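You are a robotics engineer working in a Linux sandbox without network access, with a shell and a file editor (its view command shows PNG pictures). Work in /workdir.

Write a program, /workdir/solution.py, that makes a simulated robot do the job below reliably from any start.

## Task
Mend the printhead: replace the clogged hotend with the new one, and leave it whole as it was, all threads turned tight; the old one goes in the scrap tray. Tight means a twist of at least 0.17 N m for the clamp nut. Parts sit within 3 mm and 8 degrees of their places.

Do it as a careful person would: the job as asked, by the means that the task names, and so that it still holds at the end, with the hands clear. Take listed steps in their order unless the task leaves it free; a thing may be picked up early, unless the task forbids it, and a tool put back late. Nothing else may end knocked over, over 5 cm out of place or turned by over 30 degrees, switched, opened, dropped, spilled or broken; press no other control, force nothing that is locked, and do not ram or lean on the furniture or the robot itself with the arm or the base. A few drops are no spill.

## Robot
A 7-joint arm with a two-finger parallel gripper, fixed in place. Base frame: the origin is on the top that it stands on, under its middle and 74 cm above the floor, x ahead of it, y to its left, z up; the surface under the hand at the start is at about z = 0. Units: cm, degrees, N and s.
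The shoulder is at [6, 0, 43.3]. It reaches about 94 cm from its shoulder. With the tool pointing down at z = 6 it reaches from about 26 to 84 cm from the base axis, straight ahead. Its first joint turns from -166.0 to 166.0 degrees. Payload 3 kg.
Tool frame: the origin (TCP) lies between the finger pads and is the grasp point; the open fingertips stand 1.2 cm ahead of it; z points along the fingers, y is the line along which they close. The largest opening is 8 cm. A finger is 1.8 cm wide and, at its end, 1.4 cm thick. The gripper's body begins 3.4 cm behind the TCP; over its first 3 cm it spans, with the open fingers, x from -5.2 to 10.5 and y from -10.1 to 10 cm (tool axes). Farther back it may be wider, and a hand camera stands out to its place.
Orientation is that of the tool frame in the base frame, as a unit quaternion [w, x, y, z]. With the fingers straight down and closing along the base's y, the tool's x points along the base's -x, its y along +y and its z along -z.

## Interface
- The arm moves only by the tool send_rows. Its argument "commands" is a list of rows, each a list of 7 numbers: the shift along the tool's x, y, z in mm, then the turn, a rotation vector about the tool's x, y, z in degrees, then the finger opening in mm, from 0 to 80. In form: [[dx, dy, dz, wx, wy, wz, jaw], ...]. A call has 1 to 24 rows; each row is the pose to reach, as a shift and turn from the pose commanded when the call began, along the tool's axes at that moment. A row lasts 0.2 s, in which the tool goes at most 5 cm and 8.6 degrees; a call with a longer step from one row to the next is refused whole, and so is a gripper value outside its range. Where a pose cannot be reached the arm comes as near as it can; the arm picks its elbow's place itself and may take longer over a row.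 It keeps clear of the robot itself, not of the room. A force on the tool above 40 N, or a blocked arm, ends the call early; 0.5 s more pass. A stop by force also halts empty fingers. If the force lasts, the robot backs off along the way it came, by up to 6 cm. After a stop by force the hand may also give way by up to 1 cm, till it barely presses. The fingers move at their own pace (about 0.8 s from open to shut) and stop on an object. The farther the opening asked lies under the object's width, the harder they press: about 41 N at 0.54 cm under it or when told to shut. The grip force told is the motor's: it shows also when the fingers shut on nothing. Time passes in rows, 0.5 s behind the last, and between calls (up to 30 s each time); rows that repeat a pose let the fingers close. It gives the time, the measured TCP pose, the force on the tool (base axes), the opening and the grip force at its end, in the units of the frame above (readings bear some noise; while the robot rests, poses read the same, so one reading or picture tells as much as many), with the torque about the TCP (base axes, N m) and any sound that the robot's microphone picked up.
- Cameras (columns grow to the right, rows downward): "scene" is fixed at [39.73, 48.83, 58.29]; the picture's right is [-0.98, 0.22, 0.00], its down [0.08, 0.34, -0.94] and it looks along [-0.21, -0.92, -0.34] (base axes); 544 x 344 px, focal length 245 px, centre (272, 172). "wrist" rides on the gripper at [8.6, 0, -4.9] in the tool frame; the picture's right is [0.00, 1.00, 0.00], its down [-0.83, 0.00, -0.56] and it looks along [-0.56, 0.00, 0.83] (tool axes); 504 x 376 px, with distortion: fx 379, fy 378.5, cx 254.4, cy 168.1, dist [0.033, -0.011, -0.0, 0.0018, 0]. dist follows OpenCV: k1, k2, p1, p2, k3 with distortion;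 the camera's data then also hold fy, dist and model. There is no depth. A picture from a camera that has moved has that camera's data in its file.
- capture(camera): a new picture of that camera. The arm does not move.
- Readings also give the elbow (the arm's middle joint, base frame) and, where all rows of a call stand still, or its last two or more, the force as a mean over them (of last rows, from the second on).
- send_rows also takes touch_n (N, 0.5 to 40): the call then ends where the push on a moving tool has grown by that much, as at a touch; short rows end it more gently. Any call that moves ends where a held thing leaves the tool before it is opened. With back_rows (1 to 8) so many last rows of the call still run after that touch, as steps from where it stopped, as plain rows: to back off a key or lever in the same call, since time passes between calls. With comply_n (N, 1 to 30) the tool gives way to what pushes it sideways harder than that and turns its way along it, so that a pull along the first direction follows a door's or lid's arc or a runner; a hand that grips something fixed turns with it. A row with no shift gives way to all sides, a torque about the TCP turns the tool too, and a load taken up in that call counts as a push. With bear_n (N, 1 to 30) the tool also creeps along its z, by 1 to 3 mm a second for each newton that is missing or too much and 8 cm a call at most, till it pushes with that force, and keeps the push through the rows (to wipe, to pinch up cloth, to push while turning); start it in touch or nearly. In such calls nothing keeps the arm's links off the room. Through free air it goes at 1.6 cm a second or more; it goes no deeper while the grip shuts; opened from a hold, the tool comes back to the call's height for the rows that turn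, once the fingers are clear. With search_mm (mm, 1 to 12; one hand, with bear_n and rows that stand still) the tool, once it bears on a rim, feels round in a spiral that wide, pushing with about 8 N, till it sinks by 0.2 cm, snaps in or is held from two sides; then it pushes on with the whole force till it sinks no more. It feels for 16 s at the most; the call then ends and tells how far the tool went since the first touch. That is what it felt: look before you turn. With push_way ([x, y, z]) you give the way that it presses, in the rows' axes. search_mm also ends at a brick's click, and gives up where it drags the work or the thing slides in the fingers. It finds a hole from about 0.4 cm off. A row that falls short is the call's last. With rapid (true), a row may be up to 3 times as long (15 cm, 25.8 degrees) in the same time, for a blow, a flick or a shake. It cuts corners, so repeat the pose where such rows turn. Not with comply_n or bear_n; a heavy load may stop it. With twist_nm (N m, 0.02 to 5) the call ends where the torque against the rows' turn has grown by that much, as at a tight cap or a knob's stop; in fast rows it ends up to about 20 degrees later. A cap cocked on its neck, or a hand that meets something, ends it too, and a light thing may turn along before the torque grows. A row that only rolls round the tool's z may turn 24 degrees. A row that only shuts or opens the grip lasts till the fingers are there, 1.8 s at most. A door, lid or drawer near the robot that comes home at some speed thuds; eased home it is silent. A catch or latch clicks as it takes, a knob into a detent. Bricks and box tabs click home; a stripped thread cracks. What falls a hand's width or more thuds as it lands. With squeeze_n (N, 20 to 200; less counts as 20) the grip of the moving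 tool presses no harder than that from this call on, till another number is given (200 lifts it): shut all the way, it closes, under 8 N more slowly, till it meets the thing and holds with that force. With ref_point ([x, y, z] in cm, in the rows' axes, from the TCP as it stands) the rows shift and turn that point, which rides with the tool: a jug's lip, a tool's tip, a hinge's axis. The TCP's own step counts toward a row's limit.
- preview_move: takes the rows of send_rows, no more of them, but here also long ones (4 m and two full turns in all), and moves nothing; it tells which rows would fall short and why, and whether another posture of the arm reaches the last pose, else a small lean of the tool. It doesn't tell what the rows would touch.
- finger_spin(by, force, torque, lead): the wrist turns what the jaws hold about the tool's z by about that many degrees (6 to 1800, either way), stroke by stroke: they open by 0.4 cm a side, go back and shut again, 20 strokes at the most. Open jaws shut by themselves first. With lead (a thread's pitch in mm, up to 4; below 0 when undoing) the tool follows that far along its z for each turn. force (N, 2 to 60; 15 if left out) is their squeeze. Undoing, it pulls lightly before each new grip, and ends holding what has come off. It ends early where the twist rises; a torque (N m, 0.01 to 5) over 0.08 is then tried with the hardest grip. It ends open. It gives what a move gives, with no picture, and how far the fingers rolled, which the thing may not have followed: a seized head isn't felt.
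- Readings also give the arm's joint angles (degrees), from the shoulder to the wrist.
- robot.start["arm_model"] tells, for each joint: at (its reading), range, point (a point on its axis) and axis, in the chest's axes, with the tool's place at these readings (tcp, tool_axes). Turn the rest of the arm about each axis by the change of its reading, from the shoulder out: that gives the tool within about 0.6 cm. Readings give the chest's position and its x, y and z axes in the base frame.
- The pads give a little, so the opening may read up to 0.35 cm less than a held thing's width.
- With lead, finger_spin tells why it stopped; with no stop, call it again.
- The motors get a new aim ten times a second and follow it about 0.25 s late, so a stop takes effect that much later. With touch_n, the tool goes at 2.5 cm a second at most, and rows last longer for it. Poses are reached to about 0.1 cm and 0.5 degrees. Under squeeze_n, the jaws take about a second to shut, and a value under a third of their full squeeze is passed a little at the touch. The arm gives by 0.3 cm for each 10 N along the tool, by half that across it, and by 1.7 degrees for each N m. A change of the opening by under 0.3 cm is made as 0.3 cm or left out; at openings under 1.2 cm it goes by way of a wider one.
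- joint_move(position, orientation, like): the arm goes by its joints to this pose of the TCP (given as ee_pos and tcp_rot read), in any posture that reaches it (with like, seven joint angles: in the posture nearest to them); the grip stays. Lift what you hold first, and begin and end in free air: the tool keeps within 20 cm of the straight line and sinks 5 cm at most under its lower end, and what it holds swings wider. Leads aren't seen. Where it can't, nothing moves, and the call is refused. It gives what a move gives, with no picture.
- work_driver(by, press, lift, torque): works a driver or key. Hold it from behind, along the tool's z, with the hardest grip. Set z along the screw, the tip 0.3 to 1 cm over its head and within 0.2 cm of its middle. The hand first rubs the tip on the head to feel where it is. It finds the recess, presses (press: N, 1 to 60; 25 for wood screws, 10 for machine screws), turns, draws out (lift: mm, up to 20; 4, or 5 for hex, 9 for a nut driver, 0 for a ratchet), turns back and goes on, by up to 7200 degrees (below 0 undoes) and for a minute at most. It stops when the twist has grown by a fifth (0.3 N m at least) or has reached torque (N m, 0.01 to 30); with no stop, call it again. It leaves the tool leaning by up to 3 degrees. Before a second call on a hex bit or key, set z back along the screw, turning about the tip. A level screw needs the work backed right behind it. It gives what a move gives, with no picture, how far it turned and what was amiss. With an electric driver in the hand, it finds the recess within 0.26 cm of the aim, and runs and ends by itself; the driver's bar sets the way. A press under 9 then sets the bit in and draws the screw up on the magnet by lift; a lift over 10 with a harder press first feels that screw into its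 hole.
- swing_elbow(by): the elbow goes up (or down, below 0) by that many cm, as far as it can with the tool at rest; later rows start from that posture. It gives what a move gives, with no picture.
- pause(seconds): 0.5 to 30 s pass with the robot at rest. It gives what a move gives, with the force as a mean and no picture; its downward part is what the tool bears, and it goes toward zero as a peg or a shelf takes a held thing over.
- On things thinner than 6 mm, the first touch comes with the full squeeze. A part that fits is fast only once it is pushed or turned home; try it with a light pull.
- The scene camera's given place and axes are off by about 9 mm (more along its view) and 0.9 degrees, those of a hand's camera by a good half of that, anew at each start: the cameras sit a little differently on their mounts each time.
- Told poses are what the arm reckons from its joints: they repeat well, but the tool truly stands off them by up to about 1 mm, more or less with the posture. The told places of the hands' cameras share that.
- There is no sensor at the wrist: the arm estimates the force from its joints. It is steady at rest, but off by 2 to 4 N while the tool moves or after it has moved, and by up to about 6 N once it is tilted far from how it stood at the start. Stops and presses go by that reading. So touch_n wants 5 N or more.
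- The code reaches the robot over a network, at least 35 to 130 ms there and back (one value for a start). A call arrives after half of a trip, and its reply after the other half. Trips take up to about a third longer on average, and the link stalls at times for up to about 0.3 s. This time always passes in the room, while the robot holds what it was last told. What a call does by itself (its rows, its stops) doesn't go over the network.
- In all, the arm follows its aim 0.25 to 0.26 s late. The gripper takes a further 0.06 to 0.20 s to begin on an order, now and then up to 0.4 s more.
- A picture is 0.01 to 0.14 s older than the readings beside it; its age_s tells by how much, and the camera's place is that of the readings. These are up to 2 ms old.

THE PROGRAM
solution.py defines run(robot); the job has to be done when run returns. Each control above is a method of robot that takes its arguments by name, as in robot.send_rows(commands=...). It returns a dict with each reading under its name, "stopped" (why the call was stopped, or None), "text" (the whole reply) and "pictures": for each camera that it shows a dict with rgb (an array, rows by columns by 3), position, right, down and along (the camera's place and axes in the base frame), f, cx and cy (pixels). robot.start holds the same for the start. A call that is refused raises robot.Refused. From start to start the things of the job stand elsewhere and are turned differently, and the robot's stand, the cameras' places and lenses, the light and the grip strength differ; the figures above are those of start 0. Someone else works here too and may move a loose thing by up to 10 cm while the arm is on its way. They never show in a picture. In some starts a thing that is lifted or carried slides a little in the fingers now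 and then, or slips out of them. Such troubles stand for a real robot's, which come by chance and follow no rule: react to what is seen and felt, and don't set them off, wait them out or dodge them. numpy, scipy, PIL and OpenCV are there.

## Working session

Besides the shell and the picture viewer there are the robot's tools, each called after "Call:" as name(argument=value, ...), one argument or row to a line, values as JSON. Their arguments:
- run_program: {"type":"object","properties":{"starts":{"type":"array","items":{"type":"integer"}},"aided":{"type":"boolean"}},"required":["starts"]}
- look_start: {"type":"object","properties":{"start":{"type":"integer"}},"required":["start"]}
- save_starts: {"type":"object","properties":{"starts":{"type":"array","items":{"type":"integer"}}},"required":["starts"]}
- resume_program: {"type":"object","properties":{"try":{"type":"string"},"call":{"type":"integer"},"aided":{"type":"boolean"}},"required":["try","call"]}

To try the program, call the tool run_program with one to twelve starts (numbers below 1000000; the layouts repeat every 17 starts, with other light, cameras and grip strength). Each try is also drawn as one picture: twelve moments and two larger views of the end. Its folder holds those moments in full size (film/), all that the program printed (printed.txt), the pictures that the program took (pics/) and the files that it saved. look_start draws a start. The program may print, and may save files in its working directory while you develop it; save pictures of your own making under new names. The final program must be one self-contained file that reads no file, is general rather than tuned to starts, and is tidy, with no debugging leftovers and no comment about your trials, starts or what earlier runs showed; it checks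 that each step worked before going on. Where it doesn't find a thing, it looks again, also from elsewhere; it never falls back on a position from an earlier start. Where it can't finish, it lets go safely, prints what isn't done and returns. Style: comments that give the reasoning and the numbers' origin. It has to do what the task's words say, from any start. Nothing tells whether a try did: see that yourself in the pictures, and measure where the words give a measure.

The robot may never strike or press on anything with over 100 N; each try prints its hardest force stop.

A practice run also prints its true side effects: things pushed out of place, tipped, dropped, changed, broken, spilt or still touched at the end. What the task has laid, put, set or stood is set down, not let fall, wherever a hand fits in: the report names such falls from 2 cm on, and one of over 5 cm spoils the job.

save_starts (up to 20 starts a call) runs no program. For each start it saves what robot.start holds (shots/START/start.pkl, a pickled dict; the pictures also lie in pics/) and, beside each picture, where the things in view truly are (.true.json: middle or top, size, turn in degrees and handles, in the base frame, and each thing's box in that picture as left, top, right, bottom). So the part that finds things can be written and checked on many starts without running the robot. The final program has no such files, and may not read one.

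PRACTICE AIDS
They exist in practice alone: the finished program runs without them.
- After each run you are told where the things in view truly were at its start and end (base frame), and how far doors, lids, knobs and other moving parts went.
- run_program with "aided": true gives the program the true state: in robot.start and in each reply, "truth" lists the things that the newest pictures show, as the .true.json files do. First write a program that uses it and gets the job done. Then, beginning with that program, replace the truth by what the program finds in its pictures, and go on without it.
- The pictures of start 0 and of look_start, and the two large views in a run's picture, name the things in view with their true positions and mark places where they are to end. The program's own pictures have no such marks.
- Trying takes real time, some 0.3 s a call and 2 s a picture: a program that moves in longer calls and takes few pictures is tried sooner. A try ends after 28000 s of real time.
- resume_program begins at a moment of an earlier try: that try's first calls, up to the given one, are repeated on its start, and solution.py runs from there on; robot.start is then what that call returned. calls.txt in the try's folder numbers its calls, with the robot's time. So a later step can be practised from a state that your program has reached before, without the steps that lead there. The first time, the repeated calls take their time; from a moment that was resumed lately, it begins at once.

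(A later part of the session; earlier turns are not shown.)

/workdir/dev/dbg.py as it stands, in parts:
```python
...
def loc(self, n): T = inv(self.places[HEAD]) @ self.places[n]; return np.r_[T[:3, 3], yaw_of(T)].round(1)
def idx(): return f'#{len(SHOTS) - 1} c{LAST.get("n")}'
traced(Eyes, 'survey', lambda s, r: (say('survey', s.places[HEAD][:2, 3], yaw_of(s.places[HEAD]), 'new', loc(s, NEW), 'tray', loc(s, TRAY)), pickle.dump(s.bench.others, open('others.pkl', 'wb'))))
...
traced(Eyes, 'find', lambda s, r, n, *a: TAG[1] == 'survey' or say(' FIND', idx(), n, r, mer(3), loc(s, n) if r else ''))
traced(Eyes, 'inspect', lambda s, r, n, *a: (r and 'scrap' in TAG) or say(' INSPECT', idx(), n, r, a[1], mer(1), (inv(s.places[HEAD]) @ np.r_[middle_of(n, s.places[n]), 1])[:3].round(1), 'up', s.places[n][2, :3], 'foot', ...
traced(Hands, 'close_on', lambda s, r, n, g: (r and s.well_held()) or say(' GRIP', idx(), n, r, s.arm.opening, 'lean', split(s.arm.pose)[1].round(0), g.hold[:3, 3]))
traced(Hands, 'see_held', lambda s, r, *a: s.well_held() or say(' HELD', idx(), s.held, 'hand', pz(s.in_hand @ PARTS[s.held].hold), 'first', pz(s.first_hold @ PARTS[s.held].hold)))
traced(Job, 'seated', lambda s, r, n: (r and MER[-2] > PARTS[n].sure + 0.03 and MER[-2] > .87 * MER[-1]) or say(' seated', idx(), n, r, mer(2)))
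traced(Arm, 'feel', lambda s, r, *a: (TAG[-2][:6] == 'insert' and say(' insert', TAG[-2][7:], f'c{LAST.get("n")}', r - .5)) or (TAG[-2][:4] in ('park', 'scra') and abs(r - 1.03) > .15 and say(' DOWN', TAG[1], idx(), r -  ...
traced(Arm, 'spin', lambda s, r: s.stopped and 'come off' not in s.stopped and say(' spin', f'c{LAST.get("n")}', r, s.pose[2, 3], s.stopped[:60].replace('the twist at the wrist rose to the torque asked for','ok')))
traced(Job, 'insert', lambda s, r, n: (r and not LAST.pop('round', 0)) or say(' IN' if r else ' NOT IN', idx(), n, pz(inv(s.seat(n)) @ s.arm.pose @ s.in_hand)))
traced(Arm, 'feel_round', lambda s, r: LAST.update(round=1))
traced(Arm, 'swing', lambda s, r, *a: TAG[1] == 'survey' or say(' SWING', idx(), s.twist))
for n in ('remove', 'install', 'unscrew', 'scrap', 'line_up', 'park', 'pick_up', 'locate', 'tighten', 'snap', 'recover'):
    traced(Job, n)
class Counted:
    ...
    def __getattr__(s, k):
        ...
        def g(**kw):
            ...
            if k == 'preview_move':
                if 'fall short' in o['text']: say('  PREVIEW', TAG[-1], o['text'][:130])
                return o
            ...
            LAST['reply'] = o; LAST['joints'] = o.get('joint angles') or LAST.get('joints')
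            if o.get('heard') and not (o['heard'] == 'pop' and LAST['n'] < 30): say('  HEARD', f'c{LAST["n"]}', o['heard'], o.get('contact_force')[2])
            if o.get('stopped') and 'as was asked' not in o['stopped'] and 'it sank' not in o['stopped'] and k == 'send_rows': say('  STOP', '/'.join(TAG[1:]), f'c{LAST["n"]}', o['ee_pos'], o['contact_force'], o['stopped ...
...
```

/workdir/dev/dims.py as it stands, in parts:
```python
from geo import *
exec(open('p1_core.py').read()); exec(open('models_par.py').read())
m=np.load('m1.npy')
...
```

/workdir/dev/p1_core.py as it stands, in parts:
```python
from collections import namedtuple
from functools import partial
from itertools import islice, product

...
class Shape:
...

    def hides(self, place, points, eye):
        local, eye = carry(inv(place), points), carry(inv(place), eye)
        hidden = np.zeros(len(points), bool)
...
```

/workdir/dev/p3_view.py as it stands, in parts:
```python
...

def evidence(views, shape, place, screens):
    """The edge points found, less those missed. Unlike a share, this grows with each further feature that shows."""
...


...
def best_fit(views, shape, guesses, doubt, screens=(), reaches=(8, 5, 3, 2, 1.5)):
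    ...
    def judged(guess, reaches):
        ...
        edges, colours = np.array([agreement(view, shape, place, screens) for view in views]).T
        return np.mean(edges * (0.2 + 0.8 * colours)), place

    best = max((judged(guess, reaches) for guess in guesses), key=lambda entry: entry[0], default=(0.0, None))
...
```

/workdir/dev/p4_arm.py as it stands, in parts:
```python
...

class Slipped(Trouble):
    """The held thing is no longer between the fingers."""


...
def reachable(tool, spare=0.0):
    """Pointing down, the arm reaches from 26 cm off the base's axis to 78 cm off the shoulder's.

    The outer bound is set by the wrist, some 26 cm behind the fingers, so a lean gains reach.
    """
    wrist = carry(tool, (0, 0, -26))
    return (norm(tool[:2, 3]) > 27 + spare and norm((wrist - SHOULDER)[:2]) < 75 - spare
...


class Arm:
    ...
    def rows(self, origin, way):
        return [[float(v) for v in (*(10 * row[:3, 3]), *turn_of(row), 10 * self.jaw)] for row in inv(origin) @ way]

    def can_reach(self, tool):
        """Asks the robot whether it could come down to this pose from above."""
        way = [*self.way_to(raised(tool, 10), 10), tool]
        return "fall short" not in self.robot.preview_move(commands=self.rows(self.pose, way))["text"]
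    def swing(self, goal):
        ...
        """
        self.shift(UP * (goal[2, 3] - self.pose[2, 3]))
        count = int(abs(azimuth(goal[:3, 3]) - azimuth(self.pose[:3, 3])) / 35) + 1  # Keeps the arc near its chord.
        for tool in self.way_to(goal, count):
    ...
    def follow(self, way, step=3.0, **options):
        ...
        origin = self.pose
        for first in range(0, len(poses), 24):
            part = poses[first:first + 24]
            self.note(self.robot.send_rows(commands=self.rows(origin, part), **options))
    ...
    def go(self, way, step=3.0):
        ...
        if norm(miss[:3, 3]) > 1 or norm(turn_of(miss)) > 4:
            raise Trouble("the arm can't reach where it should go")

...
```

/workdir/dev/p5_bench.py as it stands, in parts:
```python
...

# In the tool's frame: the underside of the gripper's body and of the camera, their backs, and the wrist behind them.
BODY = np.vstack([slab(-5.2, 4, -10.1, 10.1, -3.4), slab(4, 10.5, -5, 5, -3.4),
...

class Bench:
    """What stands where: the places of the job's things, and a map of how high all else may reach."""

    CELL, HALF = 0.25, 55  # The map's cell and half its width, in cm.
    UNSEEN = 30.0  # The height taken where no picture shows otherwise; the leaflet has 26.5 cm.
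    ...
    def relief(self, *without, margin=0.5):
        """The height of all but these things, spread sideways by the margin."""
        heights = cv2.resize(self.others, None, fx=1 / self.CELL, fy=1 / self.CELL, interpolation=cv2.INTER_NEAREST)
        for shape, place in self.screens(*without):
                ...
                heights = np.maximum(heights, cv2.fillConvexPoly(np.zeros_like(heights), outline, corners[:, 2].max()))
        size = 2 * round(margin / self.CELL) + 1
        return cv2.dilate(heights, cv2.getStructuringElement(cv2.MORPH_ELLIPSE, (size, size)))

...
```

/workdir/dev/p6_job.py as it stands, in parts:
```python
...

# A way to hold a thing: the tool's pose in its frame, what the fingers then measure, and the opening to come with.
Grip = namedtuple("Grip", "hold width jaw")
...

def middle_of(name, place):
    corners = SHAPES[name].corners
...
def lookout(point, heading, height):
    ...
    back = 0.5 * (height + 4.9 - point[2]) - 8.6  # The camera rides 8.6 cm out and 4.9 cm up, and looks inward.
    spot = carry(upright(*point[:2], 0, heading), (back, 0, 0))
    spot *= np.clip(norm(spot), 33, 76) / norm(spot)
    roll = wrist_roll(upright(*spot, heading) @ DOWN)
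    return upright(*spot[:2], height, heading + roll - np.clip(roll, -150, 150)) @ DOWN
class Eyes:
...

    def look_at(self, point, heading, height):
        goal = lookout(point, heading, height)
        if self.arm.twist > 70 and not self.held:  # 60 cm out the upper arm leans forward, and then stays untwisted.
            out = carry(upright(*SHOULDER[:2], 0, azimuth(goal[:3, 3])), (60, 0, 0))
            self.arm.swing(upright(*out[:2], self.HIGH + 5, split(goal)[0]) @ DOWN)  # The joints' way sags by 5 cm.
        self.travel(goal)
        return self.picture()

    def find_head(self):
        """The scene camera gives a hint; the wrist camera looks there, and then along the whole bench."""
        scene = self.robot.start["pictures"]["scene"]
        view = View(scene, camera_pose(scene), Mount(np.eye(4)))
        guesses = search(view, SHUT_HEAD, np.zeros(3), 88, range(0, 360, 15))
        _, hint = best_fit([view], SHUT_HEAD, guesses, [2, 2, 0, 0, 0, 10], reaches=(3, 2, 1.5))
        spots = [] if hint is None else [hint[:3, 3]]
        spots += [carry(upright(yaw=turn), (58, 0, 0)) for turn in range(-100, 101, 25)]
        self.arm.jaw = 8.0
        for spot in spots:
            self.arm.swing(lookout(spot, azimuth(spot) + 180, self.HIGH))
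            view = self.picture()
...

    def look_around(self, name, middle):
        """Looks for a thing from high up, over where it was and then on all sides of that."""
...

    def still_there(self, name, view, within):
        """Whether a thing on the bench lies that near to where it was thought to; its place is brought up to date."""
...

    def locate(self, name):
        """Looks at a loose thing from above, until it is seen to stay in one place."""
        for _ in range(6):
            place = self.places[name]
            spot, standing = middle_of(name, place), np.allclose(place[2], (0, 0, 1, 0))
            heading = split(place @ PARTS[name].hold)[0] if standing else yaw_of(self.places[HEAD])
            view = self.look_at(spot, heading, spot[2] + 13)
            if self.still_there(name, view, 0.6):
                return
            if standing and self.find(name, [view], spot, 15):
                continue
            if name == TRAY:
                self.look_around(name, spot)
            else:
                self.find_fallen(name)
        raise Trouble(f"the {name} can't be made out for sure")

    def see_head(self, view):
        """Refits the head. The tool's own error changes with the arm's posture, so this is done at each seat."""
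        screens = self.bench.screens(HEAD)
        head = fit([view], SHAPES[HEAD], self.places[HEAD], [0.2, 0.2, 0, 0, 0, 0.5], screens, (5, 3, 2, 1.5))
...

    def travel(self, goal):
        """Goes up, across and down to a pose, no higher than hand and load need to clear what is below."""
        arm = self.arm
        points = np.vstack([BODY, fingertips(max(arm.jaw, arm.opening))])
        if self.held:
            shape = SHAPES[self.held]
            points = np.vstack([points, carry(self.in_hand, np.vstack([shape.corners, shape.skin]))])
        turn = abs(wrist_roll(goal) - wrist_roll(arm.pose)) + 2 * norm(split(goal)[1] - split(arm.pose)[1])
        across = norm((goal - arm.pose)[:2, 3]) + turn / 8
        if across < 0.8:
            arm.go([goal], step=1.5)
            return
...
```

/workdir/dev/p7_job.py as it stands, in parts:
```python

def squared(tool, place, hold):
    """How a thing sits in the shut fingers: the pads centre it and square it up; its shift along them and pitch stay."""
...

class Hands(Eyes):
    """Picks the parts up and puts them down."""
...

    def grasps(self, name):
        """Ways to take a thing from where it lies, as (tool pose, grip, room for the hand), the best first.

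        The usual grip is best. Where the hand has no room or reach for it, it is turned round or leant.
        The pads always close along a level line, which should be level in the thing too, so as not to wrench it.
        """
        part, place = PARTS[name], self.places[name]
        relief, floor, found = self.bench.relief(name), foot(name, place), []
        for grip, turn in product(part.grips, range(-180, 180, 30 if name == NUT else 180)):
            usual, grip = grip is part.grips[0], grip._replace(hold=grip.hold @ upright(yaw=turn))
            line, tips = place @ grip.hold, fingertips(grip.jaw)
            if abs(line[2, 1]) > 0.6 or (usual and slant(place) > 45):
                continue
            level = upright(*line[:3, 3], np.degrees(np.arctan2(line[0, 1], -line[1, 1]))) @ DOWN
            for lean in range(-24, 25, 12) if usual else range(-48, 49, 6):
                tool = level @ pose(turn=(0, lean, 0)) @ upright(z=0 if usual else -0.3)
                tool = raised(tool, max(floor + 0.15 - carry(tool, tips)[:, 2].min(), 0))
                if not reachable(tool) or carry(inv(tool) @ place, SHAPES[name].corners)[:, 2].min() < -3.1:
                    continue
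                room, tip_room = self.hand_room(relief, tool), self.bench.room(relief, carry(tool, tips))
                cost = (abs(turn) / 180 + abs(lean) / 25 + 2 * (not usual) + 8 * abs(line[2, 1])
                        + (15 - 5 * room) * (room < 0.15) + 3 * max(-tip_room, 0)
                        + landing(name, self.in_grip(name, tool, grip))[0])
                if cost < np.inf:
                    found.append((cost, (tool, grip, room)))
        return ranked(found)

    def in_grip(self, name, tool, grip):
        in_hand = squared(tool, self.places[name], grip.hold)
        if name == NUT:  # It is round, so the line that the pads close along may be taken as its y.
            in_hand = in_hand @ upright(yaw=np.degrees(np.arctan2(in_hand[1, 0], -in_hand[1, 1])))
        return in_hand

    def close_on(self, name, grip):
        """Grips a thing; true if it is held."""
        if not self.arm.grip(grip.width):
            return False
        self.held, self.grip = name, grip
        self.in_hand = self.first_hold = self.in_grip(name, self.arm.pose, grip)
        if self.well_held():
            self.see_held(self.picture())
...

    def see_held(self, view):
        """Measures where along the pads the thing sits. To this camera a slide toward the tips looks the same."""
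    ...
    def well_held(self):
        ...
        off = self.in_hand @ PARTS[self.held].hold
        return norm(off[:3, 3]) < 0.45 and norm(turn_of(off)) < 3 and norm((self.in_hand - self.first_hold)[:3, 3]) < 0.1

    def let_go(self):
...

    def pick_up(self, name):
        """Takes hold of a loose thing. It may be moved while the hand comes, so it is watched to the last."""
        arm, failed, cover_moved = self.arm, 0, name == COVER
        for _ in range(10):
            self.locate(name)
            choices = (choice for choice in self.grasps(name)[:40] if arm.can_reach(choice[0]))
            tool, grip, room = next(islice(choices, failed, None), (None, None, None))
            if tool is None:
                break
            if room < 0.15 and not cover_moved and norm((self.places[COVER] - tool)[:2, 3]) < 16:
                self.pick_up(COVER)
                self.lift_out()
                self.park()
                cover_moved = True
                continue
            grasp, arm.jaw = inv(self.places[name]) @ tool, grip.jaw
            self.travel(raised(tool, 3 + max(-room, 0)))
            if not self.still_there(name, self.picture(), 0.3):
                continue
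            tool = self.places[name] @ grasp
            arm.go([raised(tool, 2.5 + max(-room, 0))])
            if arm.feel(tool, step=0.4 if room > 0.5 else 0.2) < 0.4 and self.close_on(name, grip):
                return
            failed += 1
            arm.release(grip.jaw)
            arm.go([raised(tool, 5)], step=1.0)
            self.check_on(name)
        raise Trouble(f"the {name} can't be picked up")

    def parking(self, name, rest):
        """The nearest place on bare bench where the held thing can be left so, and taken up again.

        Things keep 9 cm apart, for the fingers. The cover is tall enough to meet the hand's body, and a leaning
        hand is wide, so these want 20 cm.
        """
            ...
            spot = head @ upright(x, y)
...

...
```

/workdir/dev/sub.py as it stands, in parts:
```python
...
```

```bash
cd /workdir/dev; mkdir -p old2; cp p?_*.py old2/; python3 - <<'E'
from sub import sub
import re
# ---- shapes: how deep points lie inside
sub('p1_core.py','''    def hides(self, place, points, eye):
        local, eye = carry(inv(place), points)''','''    def depth(self, place, points):
        """How deep the points lie within the thing; below 0 they are outside."""
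        local = carry(inv(place), points)
        return np.max([(solid.offsets - local @ solid.normals.T).min(1) for solid in self.solids], axis=0)

    def hides(self, place, points, eye):
        local, eye = carry(inv(place), points)''')
# ---- fits must be possible
sub('p3_view.py','''def evidence(views''','''def sunk(shape, place, screens):
    """The share of a thing's edges that would lie over 3 mm deep in the bench or in other things."""
    points = carry(place, shape.points[::3])
    return np.mean(np.max([-points[:, 2], *(other.depth(at, points) for other, at in screens)], axis=0) > 0.3)


def evidence(views''')
sub('p3_view.py','''        return np.mean(edges * (0.2 + 0.8 * colours)), place
''','''        possible = max(1 - 4 * sunk(shape, place, screens), 0) if screens else 1
        return possible * np.mean(edges * (0.2 + 0.8 * colours)), place
''')
# ---- arm
sub('p4_arm.py','''    """Pointing down, the arm reaches from 26 cm off the base's axis to 78 cm off the shoulder's.

    The outer bound is set by the wrist, some 26 cm behind the fingers, so a lean gains reach.
    """''','''    """Pointing down, the arm reaches from 26 cm off the base's axis to 78 cm off the shoulder's.

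    The outer bound is set by the wrist, some 26 cm behind the fingers, so a lean gains reach.
    This is a first, rough test; the robot's preview has the last word.
    """''')
sub('p4_arm.py','''        return [[float(v) for v in (*(10 * row[:3, 3]), *turn_of(row), 10 * self.jaw)] for row in inv(origin) @ way]
''','''        rows, last = [], np.zeros(3)
        for row in inv(origin) @ way:
            turn = turn_of(row)
            last = min(turn, turn - 360 * unit(turn), key=lambda choice: norm(choice - last))  # Goes on past 180.
            rows.append([float(v) for v in (*(10 * row[:3, 3]), *last, 10 * self.jaw)])
        return rows
''')
sub('p4_arm.py','self.way_to(raised(tool, 10), 10)','self.way_to(raised(tool, 4), 10)')
sub('p4_arm.py','''        for first in range(0, len(poses), 24):
            part = poses[first:first + 24]''','''        for first in range(0, len(poses), 22):  # So many rows stay under half a turn.
            part = poses[first:first + 22]''')
sub('p4_arm.py','''class Slipped(Trouble):''','''class OutOfReach(Trouble):
    """The arm came only part of the way."""


class Slipped(Trouble):''')
sub('p4_arm.py','''raise Trouble("the arm can't reach where it should go")''','''raise OutOfReach("the arm can't reach where it should go")''')
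sub('p4_arm.py','''        self.shift(UP * (goal[2, 3] - self.pose[2, 3]))
        count =''','''        count =''')
# ---- bench
s=open('p5_bench.py').read()
a=s.index("# In the tool's frame: the underside"); b=s.index('class Bench')
s=s[:a]+'''# In the tool's frame: the undersides of the gripper's body and of the camera's bracket, the backs of both, and the
# wrist behind them. The sizes given for the gripper were refined by touching the bench with a leaning hand.
BODY = np.vstack([slab(-3.3, 3.3, -10.1, 10.1, -3.4), slab(-5.2, 9.4, -5, 5, -4.4), slab(10.4, 10.9, -5, 5, -6.1),
                  slab(-4.5, 4.5, -10.1, 10.1, -6.4)[::3], *(np.c_[ring(7), np.full(28, z)] for z in range(-12, -29, -4))])


def fingertips(opening):
    """Points on the fingers' ends and up their corners."""
    gap = opening / 2
    return np.vstack([slab(-0.9, 0.9, s * gap, s * (gap + thick), z)
                      for s in BOTH for z, thick in ((1.2, 1.4), (0.2, 1.7), (-1, 2.2), (-2.2, 2.4))])


'''+s[b:]
s=s.replace("CELL, HALF = 0.25, 55","CELL, HALF = 0.125, 55")
a=s.index("        heights = cv2.resize(self.others"); b=s.index("        size = 2 * round")
s=s[:a]+'''        unknown = cv2.resize(self.others, None, fx=1 / self.CELL, fy=1 / self.CELL, interpolation=cv2.INTER_NEAREST)
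        solids = [carry(place, np.vstack([solid.foot, solid.top]))
                  for shape, place in self.screens(*without) for solid in shape.solids]
        heights = np.zeros_like(unknown)
        for corners in sorted(solids, key=lambda corners: corners[:, 2].max()):
            outline = cv2.convexHull(((corners[:, :2] - self.corner) / self.CELL).astype(np.int32))
            cv2.fillConvexPoly(heights, outline, corners[:, 2].max())
        heights = np.maximum(heights, unknown)
'''+s[b:]
s=s.replace("return cv2.dilate(heights, cv2.getStructuringElement(cv2.MORPH_ELLIPSE, (size, size)))","return cv2.dilate(heights, cv2.getStructuringElement(cv2.MORPH_ELLIPSE, (size, size)))")
open('p5_bench.py','w').write(s)

# ---- parts
s=open('p6_job.py').read()
a=s.index("# A way to hold a thing"); b=s.index("ASKEW = ")
s=s[:a]+'''# A way to hold a thing: a frame at the spot between the pads (they close along its y), how far behind that spot the
# tool's origin stands, what the fingers then measure, and the opening to come with.
Grip = namedtuple("Grip", "pinch back width jaw")


class Part:
    """How a thing is recognised and handled.

    `grips` has the usual grip first. `yaws` are the turns that look different, `stances` the other ways it can
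    rest, and `twins` the turns that keep its outline. From `sure` on, a fit's merit counts. `toil` is the work left
    if it rests on its end (x up or down), on its side (y) or on its top. At `entry` over its seat it can first
    touch the head; below `home` it is past all that it could perch on.
    """

    def __init__(self, grips, yaws, sure, stances=(), twins=(), toil=(np.inf,) * 3, entry=0.0, home=0.3):
        self.grips, self.yaws, self.sure, self.toil, self.entry, self.home = grips, yaws, sure, toil, entry, home
        self.stances, self.twins = [np.eye(4), *stances], [np.eye(4), *twins]
        self.hold, self.jaw = grips[0].pinch @ upright(z=-grips[0].back), grips[0].jaw


def turns_about(height, turns):
    return [pose((0, 0, height), turn) @ upright(z=-height) for turn in turns]


def hotend(jaw, sure):
    return Part([Grip(upright(0, y, 1.1, -90) @ DOWN, 0.8, 2.08, jaw) for y in (0.4, 1.3, -1.96)], range(0, 360, 10), sure,
                twins=turns_about(1.1, [(0, 90, 0), (0, 180, 0), (0, -90, 0)]), entry=2.0)


# The fingertips reach 1.2 cm past the tool's origin; each usual grip leaves them 3 mm or more over what lies beneath.
# Hotends are held by the fins, with the nozzle toward the camera; the bar a little off its middle, clear of the stud.
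# The further grips are for things that have fallen. To be turned over, the cover is held by a corner, where its
# walls are whole and the hand can swing round it, and the bar by its ends.
HALF_TURNS = 180 * np.eye(3)
PARTS = {
    COVER: Part([Grip(upright(0, 0, 3.9) @ DOWN, 0, 5.55, 7.4),
                 *(Grip(upright(s * 3.4, 0, z), 0.3, 5.55, 7.4) for s in BOTH for z in (1.2, 3.7)),
                 *(Grip(pose((s * 3.7, t * 1.8, 2.445), (90, 0, 0)), 0.3, 4.85, 7.0) for s in BOTH for t in BOTH)],
                range(0, 180, 10), 0.55, [pose((0, 2.445, 2.76), (90, 0, 0)), pose((-2.445, 0, 4.58), (0, 90, 0))],
                turns_about(2.445, HALF_TURNS), (10, 16, 16), entry=0.9),
    NUT: Part([Grip(upright(0, 0, 0.89) @ DOWN, 0.66, 2.42, 4.0)],
              [0], 0.5, [upright(yaw=yaw) @ pose((-0.89, 0, 1.224), (0, 90, 0)) for yaw in range(0, 180, 15)],
              turns_about(0.89, HALF_TURNS[:1]), (10, np.inf, 16), entry=1.1, home=0.9),
    BAR: Part([Grip(upright(-0.5, 0, 0.7) @ DOWN, 0.8, 1.25, 3.0), Grip(upright(0, 0, 0.5, 90), 0.3, 6.7, 8.0),
               *(Grip(upright(s * 2.6, 0, 0.7), 0.8, 1.5, 3.0) for s in BOTH)],
              range(0, 180, 10), 0.45, [pose((0, 0.5, 0.762), (90, 0, 0))], turns_about(0.5, HALF_TURNS),
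              (np.inf, 16, 0), entry=2.1),
    OLD: hotend(3.6, 0.33),
    NEW: hotend(3.8, 0.36),
    TRAY: Part([Grip(DOWN, 0, 0, 0)], range(0, 180, 10), 0.5, twins=[upright(yaw=180)]),
}
'''+s[b:]
s=s.replace('''def middle_of(name, place):''','''def standing(place):
    """Whether a thing is known to stand upright on the bench."""
    return np.allclose(place[2], (0, 0, 1, 0))


def middle_of(name, place):''')
s=s.replace('''    spot = carry(upright(*point[:2], 0, heading), (back, 0, 0))
    spot *= np.clip(norm(spot), 33, 76) / norm(spot)
''','''    spot = (carry(upright(*point[:2], 0, heading), (back, 0, 0)) - SHOULDER) * (1, 1, 0)
    spot = SHOULDER + unit(spot) * np.clip(norm(spot), 34, 72)  # Any nearer, and the elbow can't fold enough.
''')
a=s.index("    def look_at("); b=s.index("    def find_head(")
s=s[:a]+'''    def look_at(self, point, heading, height):
        """A picture of a point from this height, or from as high and as near as the room and the arm allow."""
        goal = lookout(point, heading, height)
        goal = raised(goal, max(1.5 - self.bench.room(self.bench.relief(self.held, margin=1.5), carry(goal, self.bulk())), 0))
        with suppress(OutOfReach):
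            if self.arm.twist > 70 and not self.held:  # 60 cm out the upper arm leans forward, and then stays untwisted.
                out = carry(upright(*SHOULDER[:2], 0, azimuth(goal[:3, 3])), (60, 0, 0))
                self.travel(upright(*out[:2], self.HIGH + 5, split(goal)[0]) @ DOWN)  # The joints' way may sag by 5 cm.
                self.arm.swing(self.arm.pose)
        with suppress(OutOfReach):
            self.travel(goal)
        return self.picture()

'''+s[b:]
s=s.replace('''        self.arm.jaw = 8.0
        for spot in spots:''','''        self.arm.jaw = 8.0
        self.arm.shift(UP * (self.HIGH - self.arm.pose[2, 3]))
        for spot in spots:''')
a=s.index("    def look_around("); b=s.index("    def still_there(")
s=s[:a]+'''    def sweep(self, middle):
        """Pictures from high up, with the spots that they aim at: over the middle, then of the bench ever farther off."""
        spots = [carry(upright(*SHOULDER[:2], 0, turn), (out, 0, 0))
                 for turn in azimuth(self.places[HEAD][:3, 3]) + np.arange(-75, 76, 25) for out in (38, 66) if abs(turn) < 150]
        for turn, spot in [(0, middle), (90, middle), *product([0], ranked((norm(spot - middle), spot) for spot in spots))]:
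            yield self.look_at(spot * (1, 1, 0), azimuth(spot) + 180 + turn, self.HIGH - 5), spot * (1, 1, 0)

    def look_around(self, name, middle):
        for view, spot in self.sweep(middle):
            if self.find(name, [view], spot, 35):
                self.bench.carve(view)
                return
        raise Trouble(f"the {name} is nowhere to be seen")

    def inspect(self, name, spot, radius):
        """Looks near a spot for a part at any height and slant. One picture leaves its distance open; three settle it."""
        shape, part, screens = SHAPES[name], PARTS[name], self.bench.screens(name)
        head = self.places[HEAD]
        self.arm.jaw = 8.0  # Wide open, the fingers hide least.
        views = [self.look_at(spot, yaw_of(head) + turn, spot[2] + 11 + 0.7 * radius) for turn in (-80, 0, 80)]
        guesses = [self.places[name], head @ SEATS[name]]
        on_head = self.bench.room(self.bench.relief(name, margin=radius), spot[None] * (1, 1, 0)) < 0
        for view, z in product(views, np.arange(0, 6 if on_head else 1, 1.1)):
            guesses += search(view, shape, np.r_[spot[:2], z], radius, part.yaws, screens, part.stances)[:3]
        merit, place = best_fit(views, shape, guesses, ASKEW, screens)
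        if merit < 0.65 * part.sure:  # One view in three may be blocked.
            return False
        self.enter(name, place, views)
        self.enter(name, fit(views, shape, self.places[name], ASKEW / 3, screens, (3, 2, 1.5)), views)
        for view in views:
            self.bench.carve(view)
        return True

    def check_on(self, name):
        """Finds exactly how a part lies: where it is thought to be, else in ever wider rounds."""
        if not self.inspect(name, middle_of(name, self.places[name]), 3):
            self.find_fallen(name)

    def find_fallen(self, name):
        """Looks for a part closely below where it was last, then over the whole bench, for it may have rolled."""
        shape, part, screens = SHAPES[name], PARTS[name], self.bench.screens(name)
        last = np.r_[self.places[name][:2, 3], 2]
        if self.inspect(name, last, 16) and self.inspect(name, middle_of(name, self.places[name]), 2):
            return
        for view, spot in self.sweep(last):
            guesses = search(view, shape, spot, 35, part.yaws, screens, part.stances)
            merit, place = best_fit([view], shape, guesses, ASKEW / 3, screens)
            if merit > 0.8 * part.sure and self.inspect(name, middle_of(name, place), 3):
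                return
        raise Trouble(f"the {name} is nowhere to be seen")

'''+s[b:]
a=s.index("    def locate("); b=s.index("    def see_head(")
s=s[:a]+'''    def locate(self, name):
        """Looks from above at a thing that stands on the bench, until it is seen to stay in one place."""
        for _ in range(6):
            place = self.places[name]
            if not standing(place):
                return
            spot = middle_of(name, place)
            view = self.look_at(spot, split(place @ PARTS[name].hold)[0], spot[2] + 13)
            if self.still_there(name, view, 0.6):
                return
            if self.find(name, [view], spot, 15):
                continue
            if name == TRAY:
                self.look_around(name, spot)
            else:
                self.find_fallen(name)
                return
        raise Trouble(f"the {name} can't be made out for sure")

'''+s[b:]
s=s.replace('''    def travel(self, goal):
        """Goes up, across and down to a pose, no higher than hand and load need to clear what is below."""
        arm = self.arm
        points = np.vstack([BODY, fingertips(max(arm.jaw, arm.opening))])
        if self.held:
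            shape = SHAPES[self.held]
            points = np.vstack([points, carry(self.in_hand, np.vstack([shape.corners, shape.skin]))])
''','''    def bulk(self):
        """Points on the hand and its load, in the tool's frame."""
        points = [BODY, fingertips(self.arm.jaw), fingertips(self.arm.opening)]
        if self.held:
            points += [carry(self.in_hand, SHAPES[self.held].corners), carry(self.in_hand, SHAPES[self.held].skin)]
        return np.vstack(points)

    def travel(self, goal):
        """Goes up, across and down to a pose, no higher than hand and load need to clear what is below."""
        arm, points = self.arm, self.bulk()
''')
s=s.replace('''        if across < 0.8:
''','''        if across < 0.8:
''')
open('p6_job.py','w').write(s)
sub('p1_core.py','from functools import partial\nfrom itertools import islice, product','from contextlib import suppress\nfrom functools import partial\nfrom itertools import product')

# ---- hands
s=open('p7_job.py').read()
a=s.index("def squared("); b=s.index("class Hands")
s=s[:a]+'''def squared(name, tool, place, pinch):
    """How a thing sits in the shut fingers: the pads centre it and square it up; its shift along them and pitch stay."""
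    off = inv(tool) @ place @ pinch
    if name == NUT:  # It is round, so the line that the pads close along is taken as its y.
        pinch = PARTS[NUT].grips[0].pinch
    return pose(off[:3, 3] * (1, 0, 1), (0, np.degrees(np.arctan2(off[0, 2], off[2, 2])), 0)) @ inv(pinch)


def landing(name, in_hand):
    """The best way to leave a thing on flat bench from this hold, as (cost, its pose over the spot).

    Upright is best. An overturned cover or nut gets there in two quarter turns, by way of standing on its end.
    The hand's body limits the lean, so the thing may be let go up to 0.8 cm high and 15 degrees short.
    """
    best = np.inf, None
    hand = np.vstack([BODY, fingertips(8)])
    for lean in range(-50, 71, 2):
        tool = DOWN @ pose(turn=(0, lean, 0))
        place = tool @ in_hand
        axis = np.abs(place[2, :3]).argmax()
        short = np.degrees(np.arccos(min(abs(place[2, axis]), 1)))
        if short > 15:
            continue
        gap = max(foot(name, place) + 0.15 - carry(tool, hand)[:, 2].min(), 0)
        cost = (0 if place[2, 2] > 0.9 else PARTS[name].toil[axis]) + short / 5 + 3 * gap + abs(lean) / 40
        if gap < 0.8 and cost < best[0]:
            best = cost, pose(np.r_[-middle_of(name, place)[:2], gap - foot(name, place)]) @ place
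    return best


'''+s[b:]
a=s.index("    def grasps("); b=s.index("    def see_held(")
s=s[:a]+'''    def grasps(self, name):
        """Ways to take a thing from where it lies, as (tool pose, grip), the best first.

        The usual grip from straight above is best. Where the hand has no room for that, it is turned, leant,
        opened less or set higher. The pads close along a level line, or along the thing's own if that slopes.
        """
        part, place = PARTS[name], self.places[name]
        near, wide, found = self.bench.relief(name, margin=0.25), self.bench.relief(name), []
        for grip, turn in product(part.grips, range(-180, 180, 30 if name == NUT else 180)):
            pinch = grip.pinch @ upright(yaw=turn)
            line = place @ pinch
            slope = np.degrees(np.arcsin(np.clip(line[2, 1], -1, 1)))
            level = upright(*line[:3, 3], np.degrees(np.arctan2(line[0, 1], -line[1, 1]))) @ DOWN
            rolls = [roll for roll in {0, -round(slope)} if abs(roll) < 40 and abs(roll + slope) < 35]
            for roll, lean in product(rolls, range(-48, 55, 6)):
                start = level @ pose(turn=(roll, 0, 0)) @ pose(turn=(0, lean, 0)) @ upright(z=-grip.back)
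                for jaw in (grip.jaw, grip.width + 0.7):
                    rise = max(0.1 - self.bench.room(near, carry(start, fingertips(jaw))), 0.15 - self.hand_room(wide, start), 0)
                    tool = raised(start, rise)
                    aside, _, ahead = carry(inv(tool), line[:3, 3])
                    if abs(aside) < 0.6 and ahead < 1.0:  # The pads still cover the spot.
                        break
                else:
                    continue
                if not reachable(tool) or carry(inv(tool) @ place, SHAPES[name].corners)[:, 2].min() < -3.1:
                    continue
                in_hand = squared(name, tool, place, pinch)
                cost = (norm(turn_of(in_hand @ part.hold)) / 180 + abs(lean) / 25 + abs(roll) / 12 + abs(roll + slope) / 7
                        + 2 * (grip is not part.grips[0]) + 2 * (jaw < grip.jaw) + 4 * rise + landing(name, in_hand)[0])
                if name == NUT:
                    cost += abs(turn) / 180
                if cost < np.inf:
                    found.append((cost, (tool, grip._replace(pinch=pinch, jaw=jaw))))
        return ranked(found)

    def close_on(self, name, grip):
        """Grips a thing; true if it is held."""
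        if not self.arm.grip(grip.width):
            return False
        self.held, self.grip = name, grip
        self.in_hand = squared(name, self.arm.pose, self.places[name], grip.pinch)
        self.first_hold = self.in_hand if slant(self.places[name]) < 3 else None  # What lay askew may have been turned.
        if self.well_held():
            self.see_held(self.picture())
            self.first_hold = self.in_hand
        return True

'''+s[b:]
s=s.replace('''        return norm(off[:3, 3]) < 0.45 and norm(turn_of(off)) < 3 and norm((self.in_hand - self.first_hold)[:3, 3]) < 0.1
''','''        return (self.first_hold is not None and norm((self.in_hand - self.first_hold)[:3, 3]) < 0.1
                and norm(off[:3, 3]) < 0.45 and norm(turn_of(off)) < 3)
''')
a=s.index("    def pick_up("); b=s.index("    def recover(")
s=s[:a]+'''    def pick_up(self, name):
        """Takes hold of a loose thing. It may be moved while the hand comes, so it is watched to the last."""
        arm, failed, alarms = self.arm, [], 0
        cover_near = name != COVER and standing(self.places[COVER])
        for _ in range(10):
            self.locate(name)
            fresh = (choice for choice in self.grasps(name)
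                     if all(np.abs(choice[0] - other).max() > 0.4 for other in failed) and arm.can_reach(choice[0]))
            tool, grip = next(fresh, (None, None))
            if tool is None and cover_near and norm((self.places[COVER] - self.places[name])[:2, 3]) < 16:
                self.stow(COVER)  # It is tall enough to keep the hand off.
                cover_near = False
                continue
            if tool is None:
                break
            grasp, arm.jaw = inv(self.places[name]) @ tool, grip.jaw
            self.travel(raised(tool, 3))
            if standing(self.places[name]) and alarms < 3 and not self.still_there(name, self.picture(), 0.3):
                alarms += 1  # If this goes on, the thing is merely hidden from so near.
                continue
            tool = self.places[name] @ grasp
            arm.go([raised(tool, 2.5)])
            if arm.feel(tool, step=0.4 if standing(self.places[name]) else 0.2) < 0.4 and self.close_on(name, grip):
                return
            failed.append(tool)
            arm.release(grip.jaw)
            arm.go([raised(tool, 5)], step=1.0)
            self.check_on(name)
        raise Trouble(f"the {name} can't be picked up")

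    def parking(self, name, rest):
        """The nearest place on bare bench where the held thing can be left so, and taken up again.

        Things keep 9 cm apart, for the fingers. The cover is tall enough to meet the hand's body, and a leaning
        hand is wide, so these want 20 cm. The arm leans the hand best to its left and right, at middling reach;
        so a thing that is yet to be turned over is laid with the line of its next grip toward the shoulder.
        """
        head, shape, arm = self.places[HEAD], SHAPES[name], self.arm
        ground, relief = self.bench.relief(name, margin=2.5), self.bench.relief(name, margin=1.5)
        line = min(((rest @ grip.pinch)[:3, 1] for grip in PARTS[name].grips), key=lambda line: abs(line[2]) > 0.5)
        overturned, choices = slant(rest) > 20, []
        wide = name == COVER or overturned or slant(rest @ inv(self.in_hand) @ DOWN) > 10
        for x, y in product(range(-28, 29, 2), range(-32, 11, 2)):
            spot = head @ upright(x, y)
            out = (spot[:3, 3] - SHOULDER) * (1, 1, 0)
            cost = norm((x, y)) / 2 + norm((spot - arm.pose)[:2, 3]) / 2 + overturned * max(abs(norm(out) - 52) - 5, 0)
            for other, place in self.places.items():
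                if other != name and place[2, 3] < 6 * (other == COVER) + 1.5:
                    cost += 3 * max((20 if wide or other == COVER else 9) - norm((spot - place)[:2, 3]), 0)
            for turn in range(0, 360, 30):
                turned = spot @ upright(yaw=turn)
                swing = abs(wrist_roll(turned @ DOWN) - arm.roll) / 15
                across = abs(np.cross(turned[:3, :3] @ line, unit(out))[2])
                choices.append((cost + (swing / 5 + 30 * across if overturned else swing), turned @ rest))
        for place in ranked(choices):
            tools = [place @ inv(self.in_hand)] + [place @ PARTS[name].hold] * (not overturned)
            if (all(reachable(tool, spare=4) for tool in tools)
                    and self.bench.room(ground, carry(place, shape.corners) * (1, 1, 0)) >= 0
                    and all(self.hand_room(relief, tool) > 0.1 for tool in tools)
                    and all(arm.can_reach(tool) for tool in tools)):
                return place
        raise Trouble(f"there is no free spot for the {name}")

    def set_down(self, place, beyond=1.0):
        """Lowers the held thing to this place, or up to `beyond` lower, until it is felt to stand, and lets go.

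        It may have slid or swung down in the fingers, so the last 1.5 cm are made by feel, and 3 cm if the hold is odd.
        """
        tool = place @ inv(self.in_hand)
        self.travel(raised(tool, 1.5 if self.well_held() else 3))
        self.arm.feel(raised(tool, -beyond))
        self.let_go()

    def park(self):
        """Leaves the held thing on the bench; true if it stands there upright."""
        name = self.held
        _, rest = landing(name, self.in_hand)
        if rest is None:
            raise Trouble(f"the {name} can't be set down from this hold")
        place = self.parking(name, rest)
        if slant(rest) < 3 and foot(name, rest) < 0.05:
            self.set_down(place)
            self.places[name] = upright(*place[:2, 3], 0, yaw_of(place))
            self.locate(name)
        else:
            self.set_down(place, beyond=0.1)
            self.check_on(name)
        return standing(self.places[name])

    def stow(self, name):
        """Moves a loose thing to a free spot."""
        try:
            self.pick_up(name)
            self.lift_out()
            self.park()
        except Slipped:
            self.recover()

'''+s[b:]
open('p7_job.py','w').write(s)
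sub('p7_job.py','''        """Puts a part into the head and makes it fast. If it doesn't go in, it is set down and gripped anew."""
        for _ in range(self.TRIES):
            try:
''','''        """Puts a part into the head and makes it fast. If it doesn't go in, it is set down and gripped anew.

        A fall or a miss may have unseated the part beneath, so that is looked at before each further try.
        """
        beneath = {BAR: NEW, NUT: BAR}.get(name)
        for attempt in range(self.TRIES):
            try:
                if attempt and beneath and standing(self.places[name]) and not self.seated(beneath):
                    self.install(beneath)
''')
sub('dbg.py',"g.hold[:3, 3]","g.pinch[:3, 3], g.jaw")
sub('dbg.py',"'first', pz(s.first_hold @ PARTS[s.held].hold)","'first', s.first_hold is not None and pz(s.first_hold @ PARTS[s.held].hold)")
sub('dbg.py',"if 'fall short' in o['text']: say('  PREVIEW', TAG[-1], o['text'][:130])","""LAST['pv'] = LAST.get('pv', 0) + 1 if 'fall short' in o['text'] else 0
                if LAST['pv'] in (1, 10, 100): say('  PREVIEW', LAST['pv'], TAG[-1], o['text'][o['text'].find('('):][:70])""")
E
./mk.sh; python3 - <<'E'
from sim import *
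for r,i,n in (('021_start101',19,NUT),('021_start100',19,NUT),('021_start105',21,BAR),('020_start45',22,NEW),('020_start45',9,COVER),('020_start45',13,NUT),('020_start45',20,BAR)):
    j,S=jobat(r,i); j.held=None
    H=j.places[HEAD]; t=time.time(); G=j.grasps(n); print(r,n,len(G),round(time.time()-t,1),'s')
    for tool,grip in G[:3]:
        ih=squared(n,tool,j.places[n],grip.pinch); c,rest=landing(n,ih)
        print('  ',(inv(H)@tool)[:3,3],round(wrap(split(tool)[0]-yaw_of(H))),split(tool)[1].round(0),grip.jaw,round(c,1),rest[2,:3],pz(ih@PARTS[n].hold))
t=time.time(); j.bench.relief(NUT,margin=16); print(time.time()-t); t=time.time(); j.bench.relief(NUT,margin=2.5); print(time.time()-t)
E
```

```text
021_start101 clamp nut 1 0.3 s
   [-9.96  1.88  1.39] 0 [-0. -6.  0.] 4.0 16.3 [ 0.01 -0.   -1.  ] [ -1.1  -0.   16.4   0.  173.5   0. ]
021_start100 clamp nut 0 0.3 s
021_start105 clamp bar 39 0.3 s
   [ 2.67 -5.85  2.89] -80 [-5. -0.  0.] 3.0 0.9 [-0.04 -0.    1.  ] [  3.    0.    0.6  -0.  -22.1   0. ]
   [ 2.66 -5.77  2.89] -80 [-5. -6.  0.] 3.0 1.3 [-0.04 -0.    1.  ] [  3.8   0.    0.9  -0.  -28.1  -0. ]
   [ 2.67 -5.85  2.89] 100 [ 5.  0. -0.] 3.0 0.9 [-0.04  0.    1.  ] [ -3.    0.    0.6  34.6   0.  176.7]
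020_start45 new hotend 69 0.2 s
   [15.38 -8.17  1.9 ] -52 [-0.  0.  0.] 3.8 0.0 [0. 0. 1.] [-0.  0.  0.  0. -0. -0.]
   [15.43 -8.24  1.9 ] -52 [-0.  6. -0.] 3.8 0.2 [ 0. -0.  1.] [-0.8 -0.   0.  -0.   6.  -0. ]
   [15.33 -8.1   1.9 ] -52 [-0. -6. -0.] 3.8 0.2 [0. 0. 1.] [ 0.8 -0.   0.  -0.  -6.   0. ]
020_start45 fan cover 65 0.3 s
   [-12.  -16.    3.9] 0 [-0.  0.  0.] 7.4 0.0 [0. 0. 1.] [-0.  0.  0.  0.  0. -0.]
   [-12.  -16.    3.9] 0 [-0.  6.  0.] 7.4 0.2 [ 0. -0.  1.] [ 0.  0.  0. -0.  6.  0.]
   [-12.  -16.    3.9] 0 [-0. -6.  0.] 7.4 0.2 [-0. -0.  1.] [-0.  0.  0. -0. -6. -0.]
020_start45 clamp nut 101 0.4 s
   [14.01  4.    1.55] 150 [-0. -0.  0.] 4.0 0.0 [-0.  0.  1.] [ 0.  0.  0.  0. -0. -0.]
   [14.01  4.    1.55] -150 [-0. -0.  0.] 4.0 0.0 [-0.  0.  1.] [ 0.  0.  0.  0. -0. -0.]
   [13.95  4.03  1.55] 150 [-0.  6. -0.] 4.0 0.2 [ 0. -0.  1.] [-0.7 -0.   0.  -0.   6.   0. ]
020_start45 clamp bar 33 0.2 s
   [-14.55   8.02   1.5 ] 0 [-0. -0.  0.] 3.0 0.0 [-0.  0.  1.] [-0.  0.  0.  0. -0. -0.]
   [-14.47   8.02   1.5 ] 0 [-0.  6. -0.] 3.0 0.2 [ 0. -0.  1.] [-0.8 -0.   0.  -0.   6.   0. ]
   [-14.64   8.01   1.5 ] 0 [-0. -6. -0.] 3.0 0.2 [-0. -0.  1.] [ 0.8 -0.   0.  -0.  -6.  -0. ]
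2.5596070289611816
0.06828618049621582
```

```bash
cd /workdir/dev; python3 - <<'E'
from sub import sub
sub('p7_job.py','''                start = level @ pose(turn=(roll, 0, 0)) @ pose(turn=(0, lean, 0)) @ upright(z=-grip.back)
                for jaw in (grip.jaw, grip.width + 0.7):
''','''                leant = level @ pose(turn=(roll, 0, 0)) @ pose(turn=(0, lean, 0))
                for jaw, shift in product((grip.jaw, grip.width + 0.7), (0, -0.4, 0.4)):
                    start = leant @ upright(shift, 0, -grip.back)
''')
sub('p7_job.py',"2 * (jaw < grip.jaw) + 4 * rise +","2 * (jaw < grip.jaw) + 4 * (rise + abs(shift))\n                        +")
sub('p7_job.py',"30 if name == NUT else 180","15 if name == NUT else 180")
sub('p6_job.py','''        on_head = self.bench.room(self.bench.relief(name, margin=radius), spot[None] * (1, 1, 0)) < 0
''','''        on_head = norm((spot - head[:3, 3])[:2]) < radius + 12
''')
sub('slip.py',"SALT, COUNT = 0, 2","SALT, COUNT = 0, 2")
sub('dbg.py',"'foot', foot(n, s.places[n])))","'foot', foot(n, s.places[n]), truth(s, n)))")
sub('dbg.py',"def idx():",'''def truth(s, n):
    for p in SHOTS[-1:-4:-1]:
        for o in p['truth'] or []:
            if o['name'] == n and 'centre' in o:
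                e = norm(middle_of(n, s.places[n]) - o['centre']); t = slant(s.places[n])
                ok = e < 0.3 and (n in (OLD, NEW) or abs(t - o['tilt']) < 8 or (n == BAR and abs(180 - t - o['tilt']) < 8))
                return 'ok' if ok else f"TRUE {carry(inv(s.places[HEAD]), o['centre']).round(1)} tilt {o['tilt']} vs {t:.0f}"
    return ''
def idx():''')
sub('dbg.py',"a[1], mer(1), (inv","a[1], MER[-1], (inv")
sub('dbg.py',"'up', s.places[n][2, :3], 'foot', foot(n, s.places[n]), truth","s.places[n][2, :3].round(1), truth")
sub('dbg.py',"(r and 'scrap' in TAG) or say(' INSPECT'","(r and ('scrap' in TAG or a[1] > 10) and 'TRUE' not in truth(s, n)) or say(' INSPECT'")
sub('dbg.py',"lambda s, r, *a: s.well_held() or say(' HELD'","lambda s, r, *a: s.well_held() or 'unscrew' in TAG or say(' HELD'")
sub('dbg.py',"traced(Arm, 'swing', lambda s, r, *a: TAG[1] == 'survey' or say(' SWING', idx(), s.twist))\n","")
sub('dbg.py',"(TAG[-2][:6] == 'insert' and say(","(TAG[-2][:6] == 'insert' and r > 1.25 and say(")
sub('dbg.py',"s.stopped and 'come off' not in s.stopped and say","s.stopped and 'come off' not in s.stopped and 'rose to the torque' not in s.stopped and say")
sub('dbg.py',"not (o['heard'] == 'pop' and LAST['n'] < 30)","o['heard'] not in ('pop', 'snap')")
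E
./mk.sh; python3 - <<'E'
from sim import *
for r,i,n in (('021_start101',19,NUT),('021_start100',19,NUT)):
    j,S=jobat(r,i); j.held=None
    H=j.places[HEAD]; t=time.time(); G=j.grasps(n); print(r,n,len(G),round(time.time()-t,1),'s', (inv(H)@j.places[n])[:3,2])
    for tool,grip in G[:3]:
        ih=squared(n,tool,j.places[n],grip.pinch); c,rest=landing(n,ih)
        print('  ',(inv(H)@tool)[:3,3],round(wrap(split(tool)[0]-yaw_of(H))),split(tool)[1].round(0),grip.jaw,round(c,1),rest[2,:3],pz(ih@PARTS[n].hold))
E
./mk.sh dbg.py slip.py
```

```text
021_start101 clamp nut 26 1.8 s [-0.01  0.03 -1.  ]
   [-9.89  1.88  1.3 ] 165 [-0. -0.  0.] 4.0 16.2 [-0.02 -0.   -1.  ] [   0.1    0.    15.5   -0.  -179.1    0. ]
   [-9.89  1.86  1.36] 165 [-1.  0. -0.] 4.0 16.2 [-0.02 -0.   -1.  ] [   0.1    0.    16.1   -0.  -179.1   -0. ]
   [-9.89  1.88  1.3 ] 15 [-0. -0.  0.] 4.0 16.0 [ 0. -0. -1.] [ -0.    0.   15.5   0.  179.9  -0. ]
021_start100 clamp nut 0 1.9 s [0.01 0.48 0.88]
```

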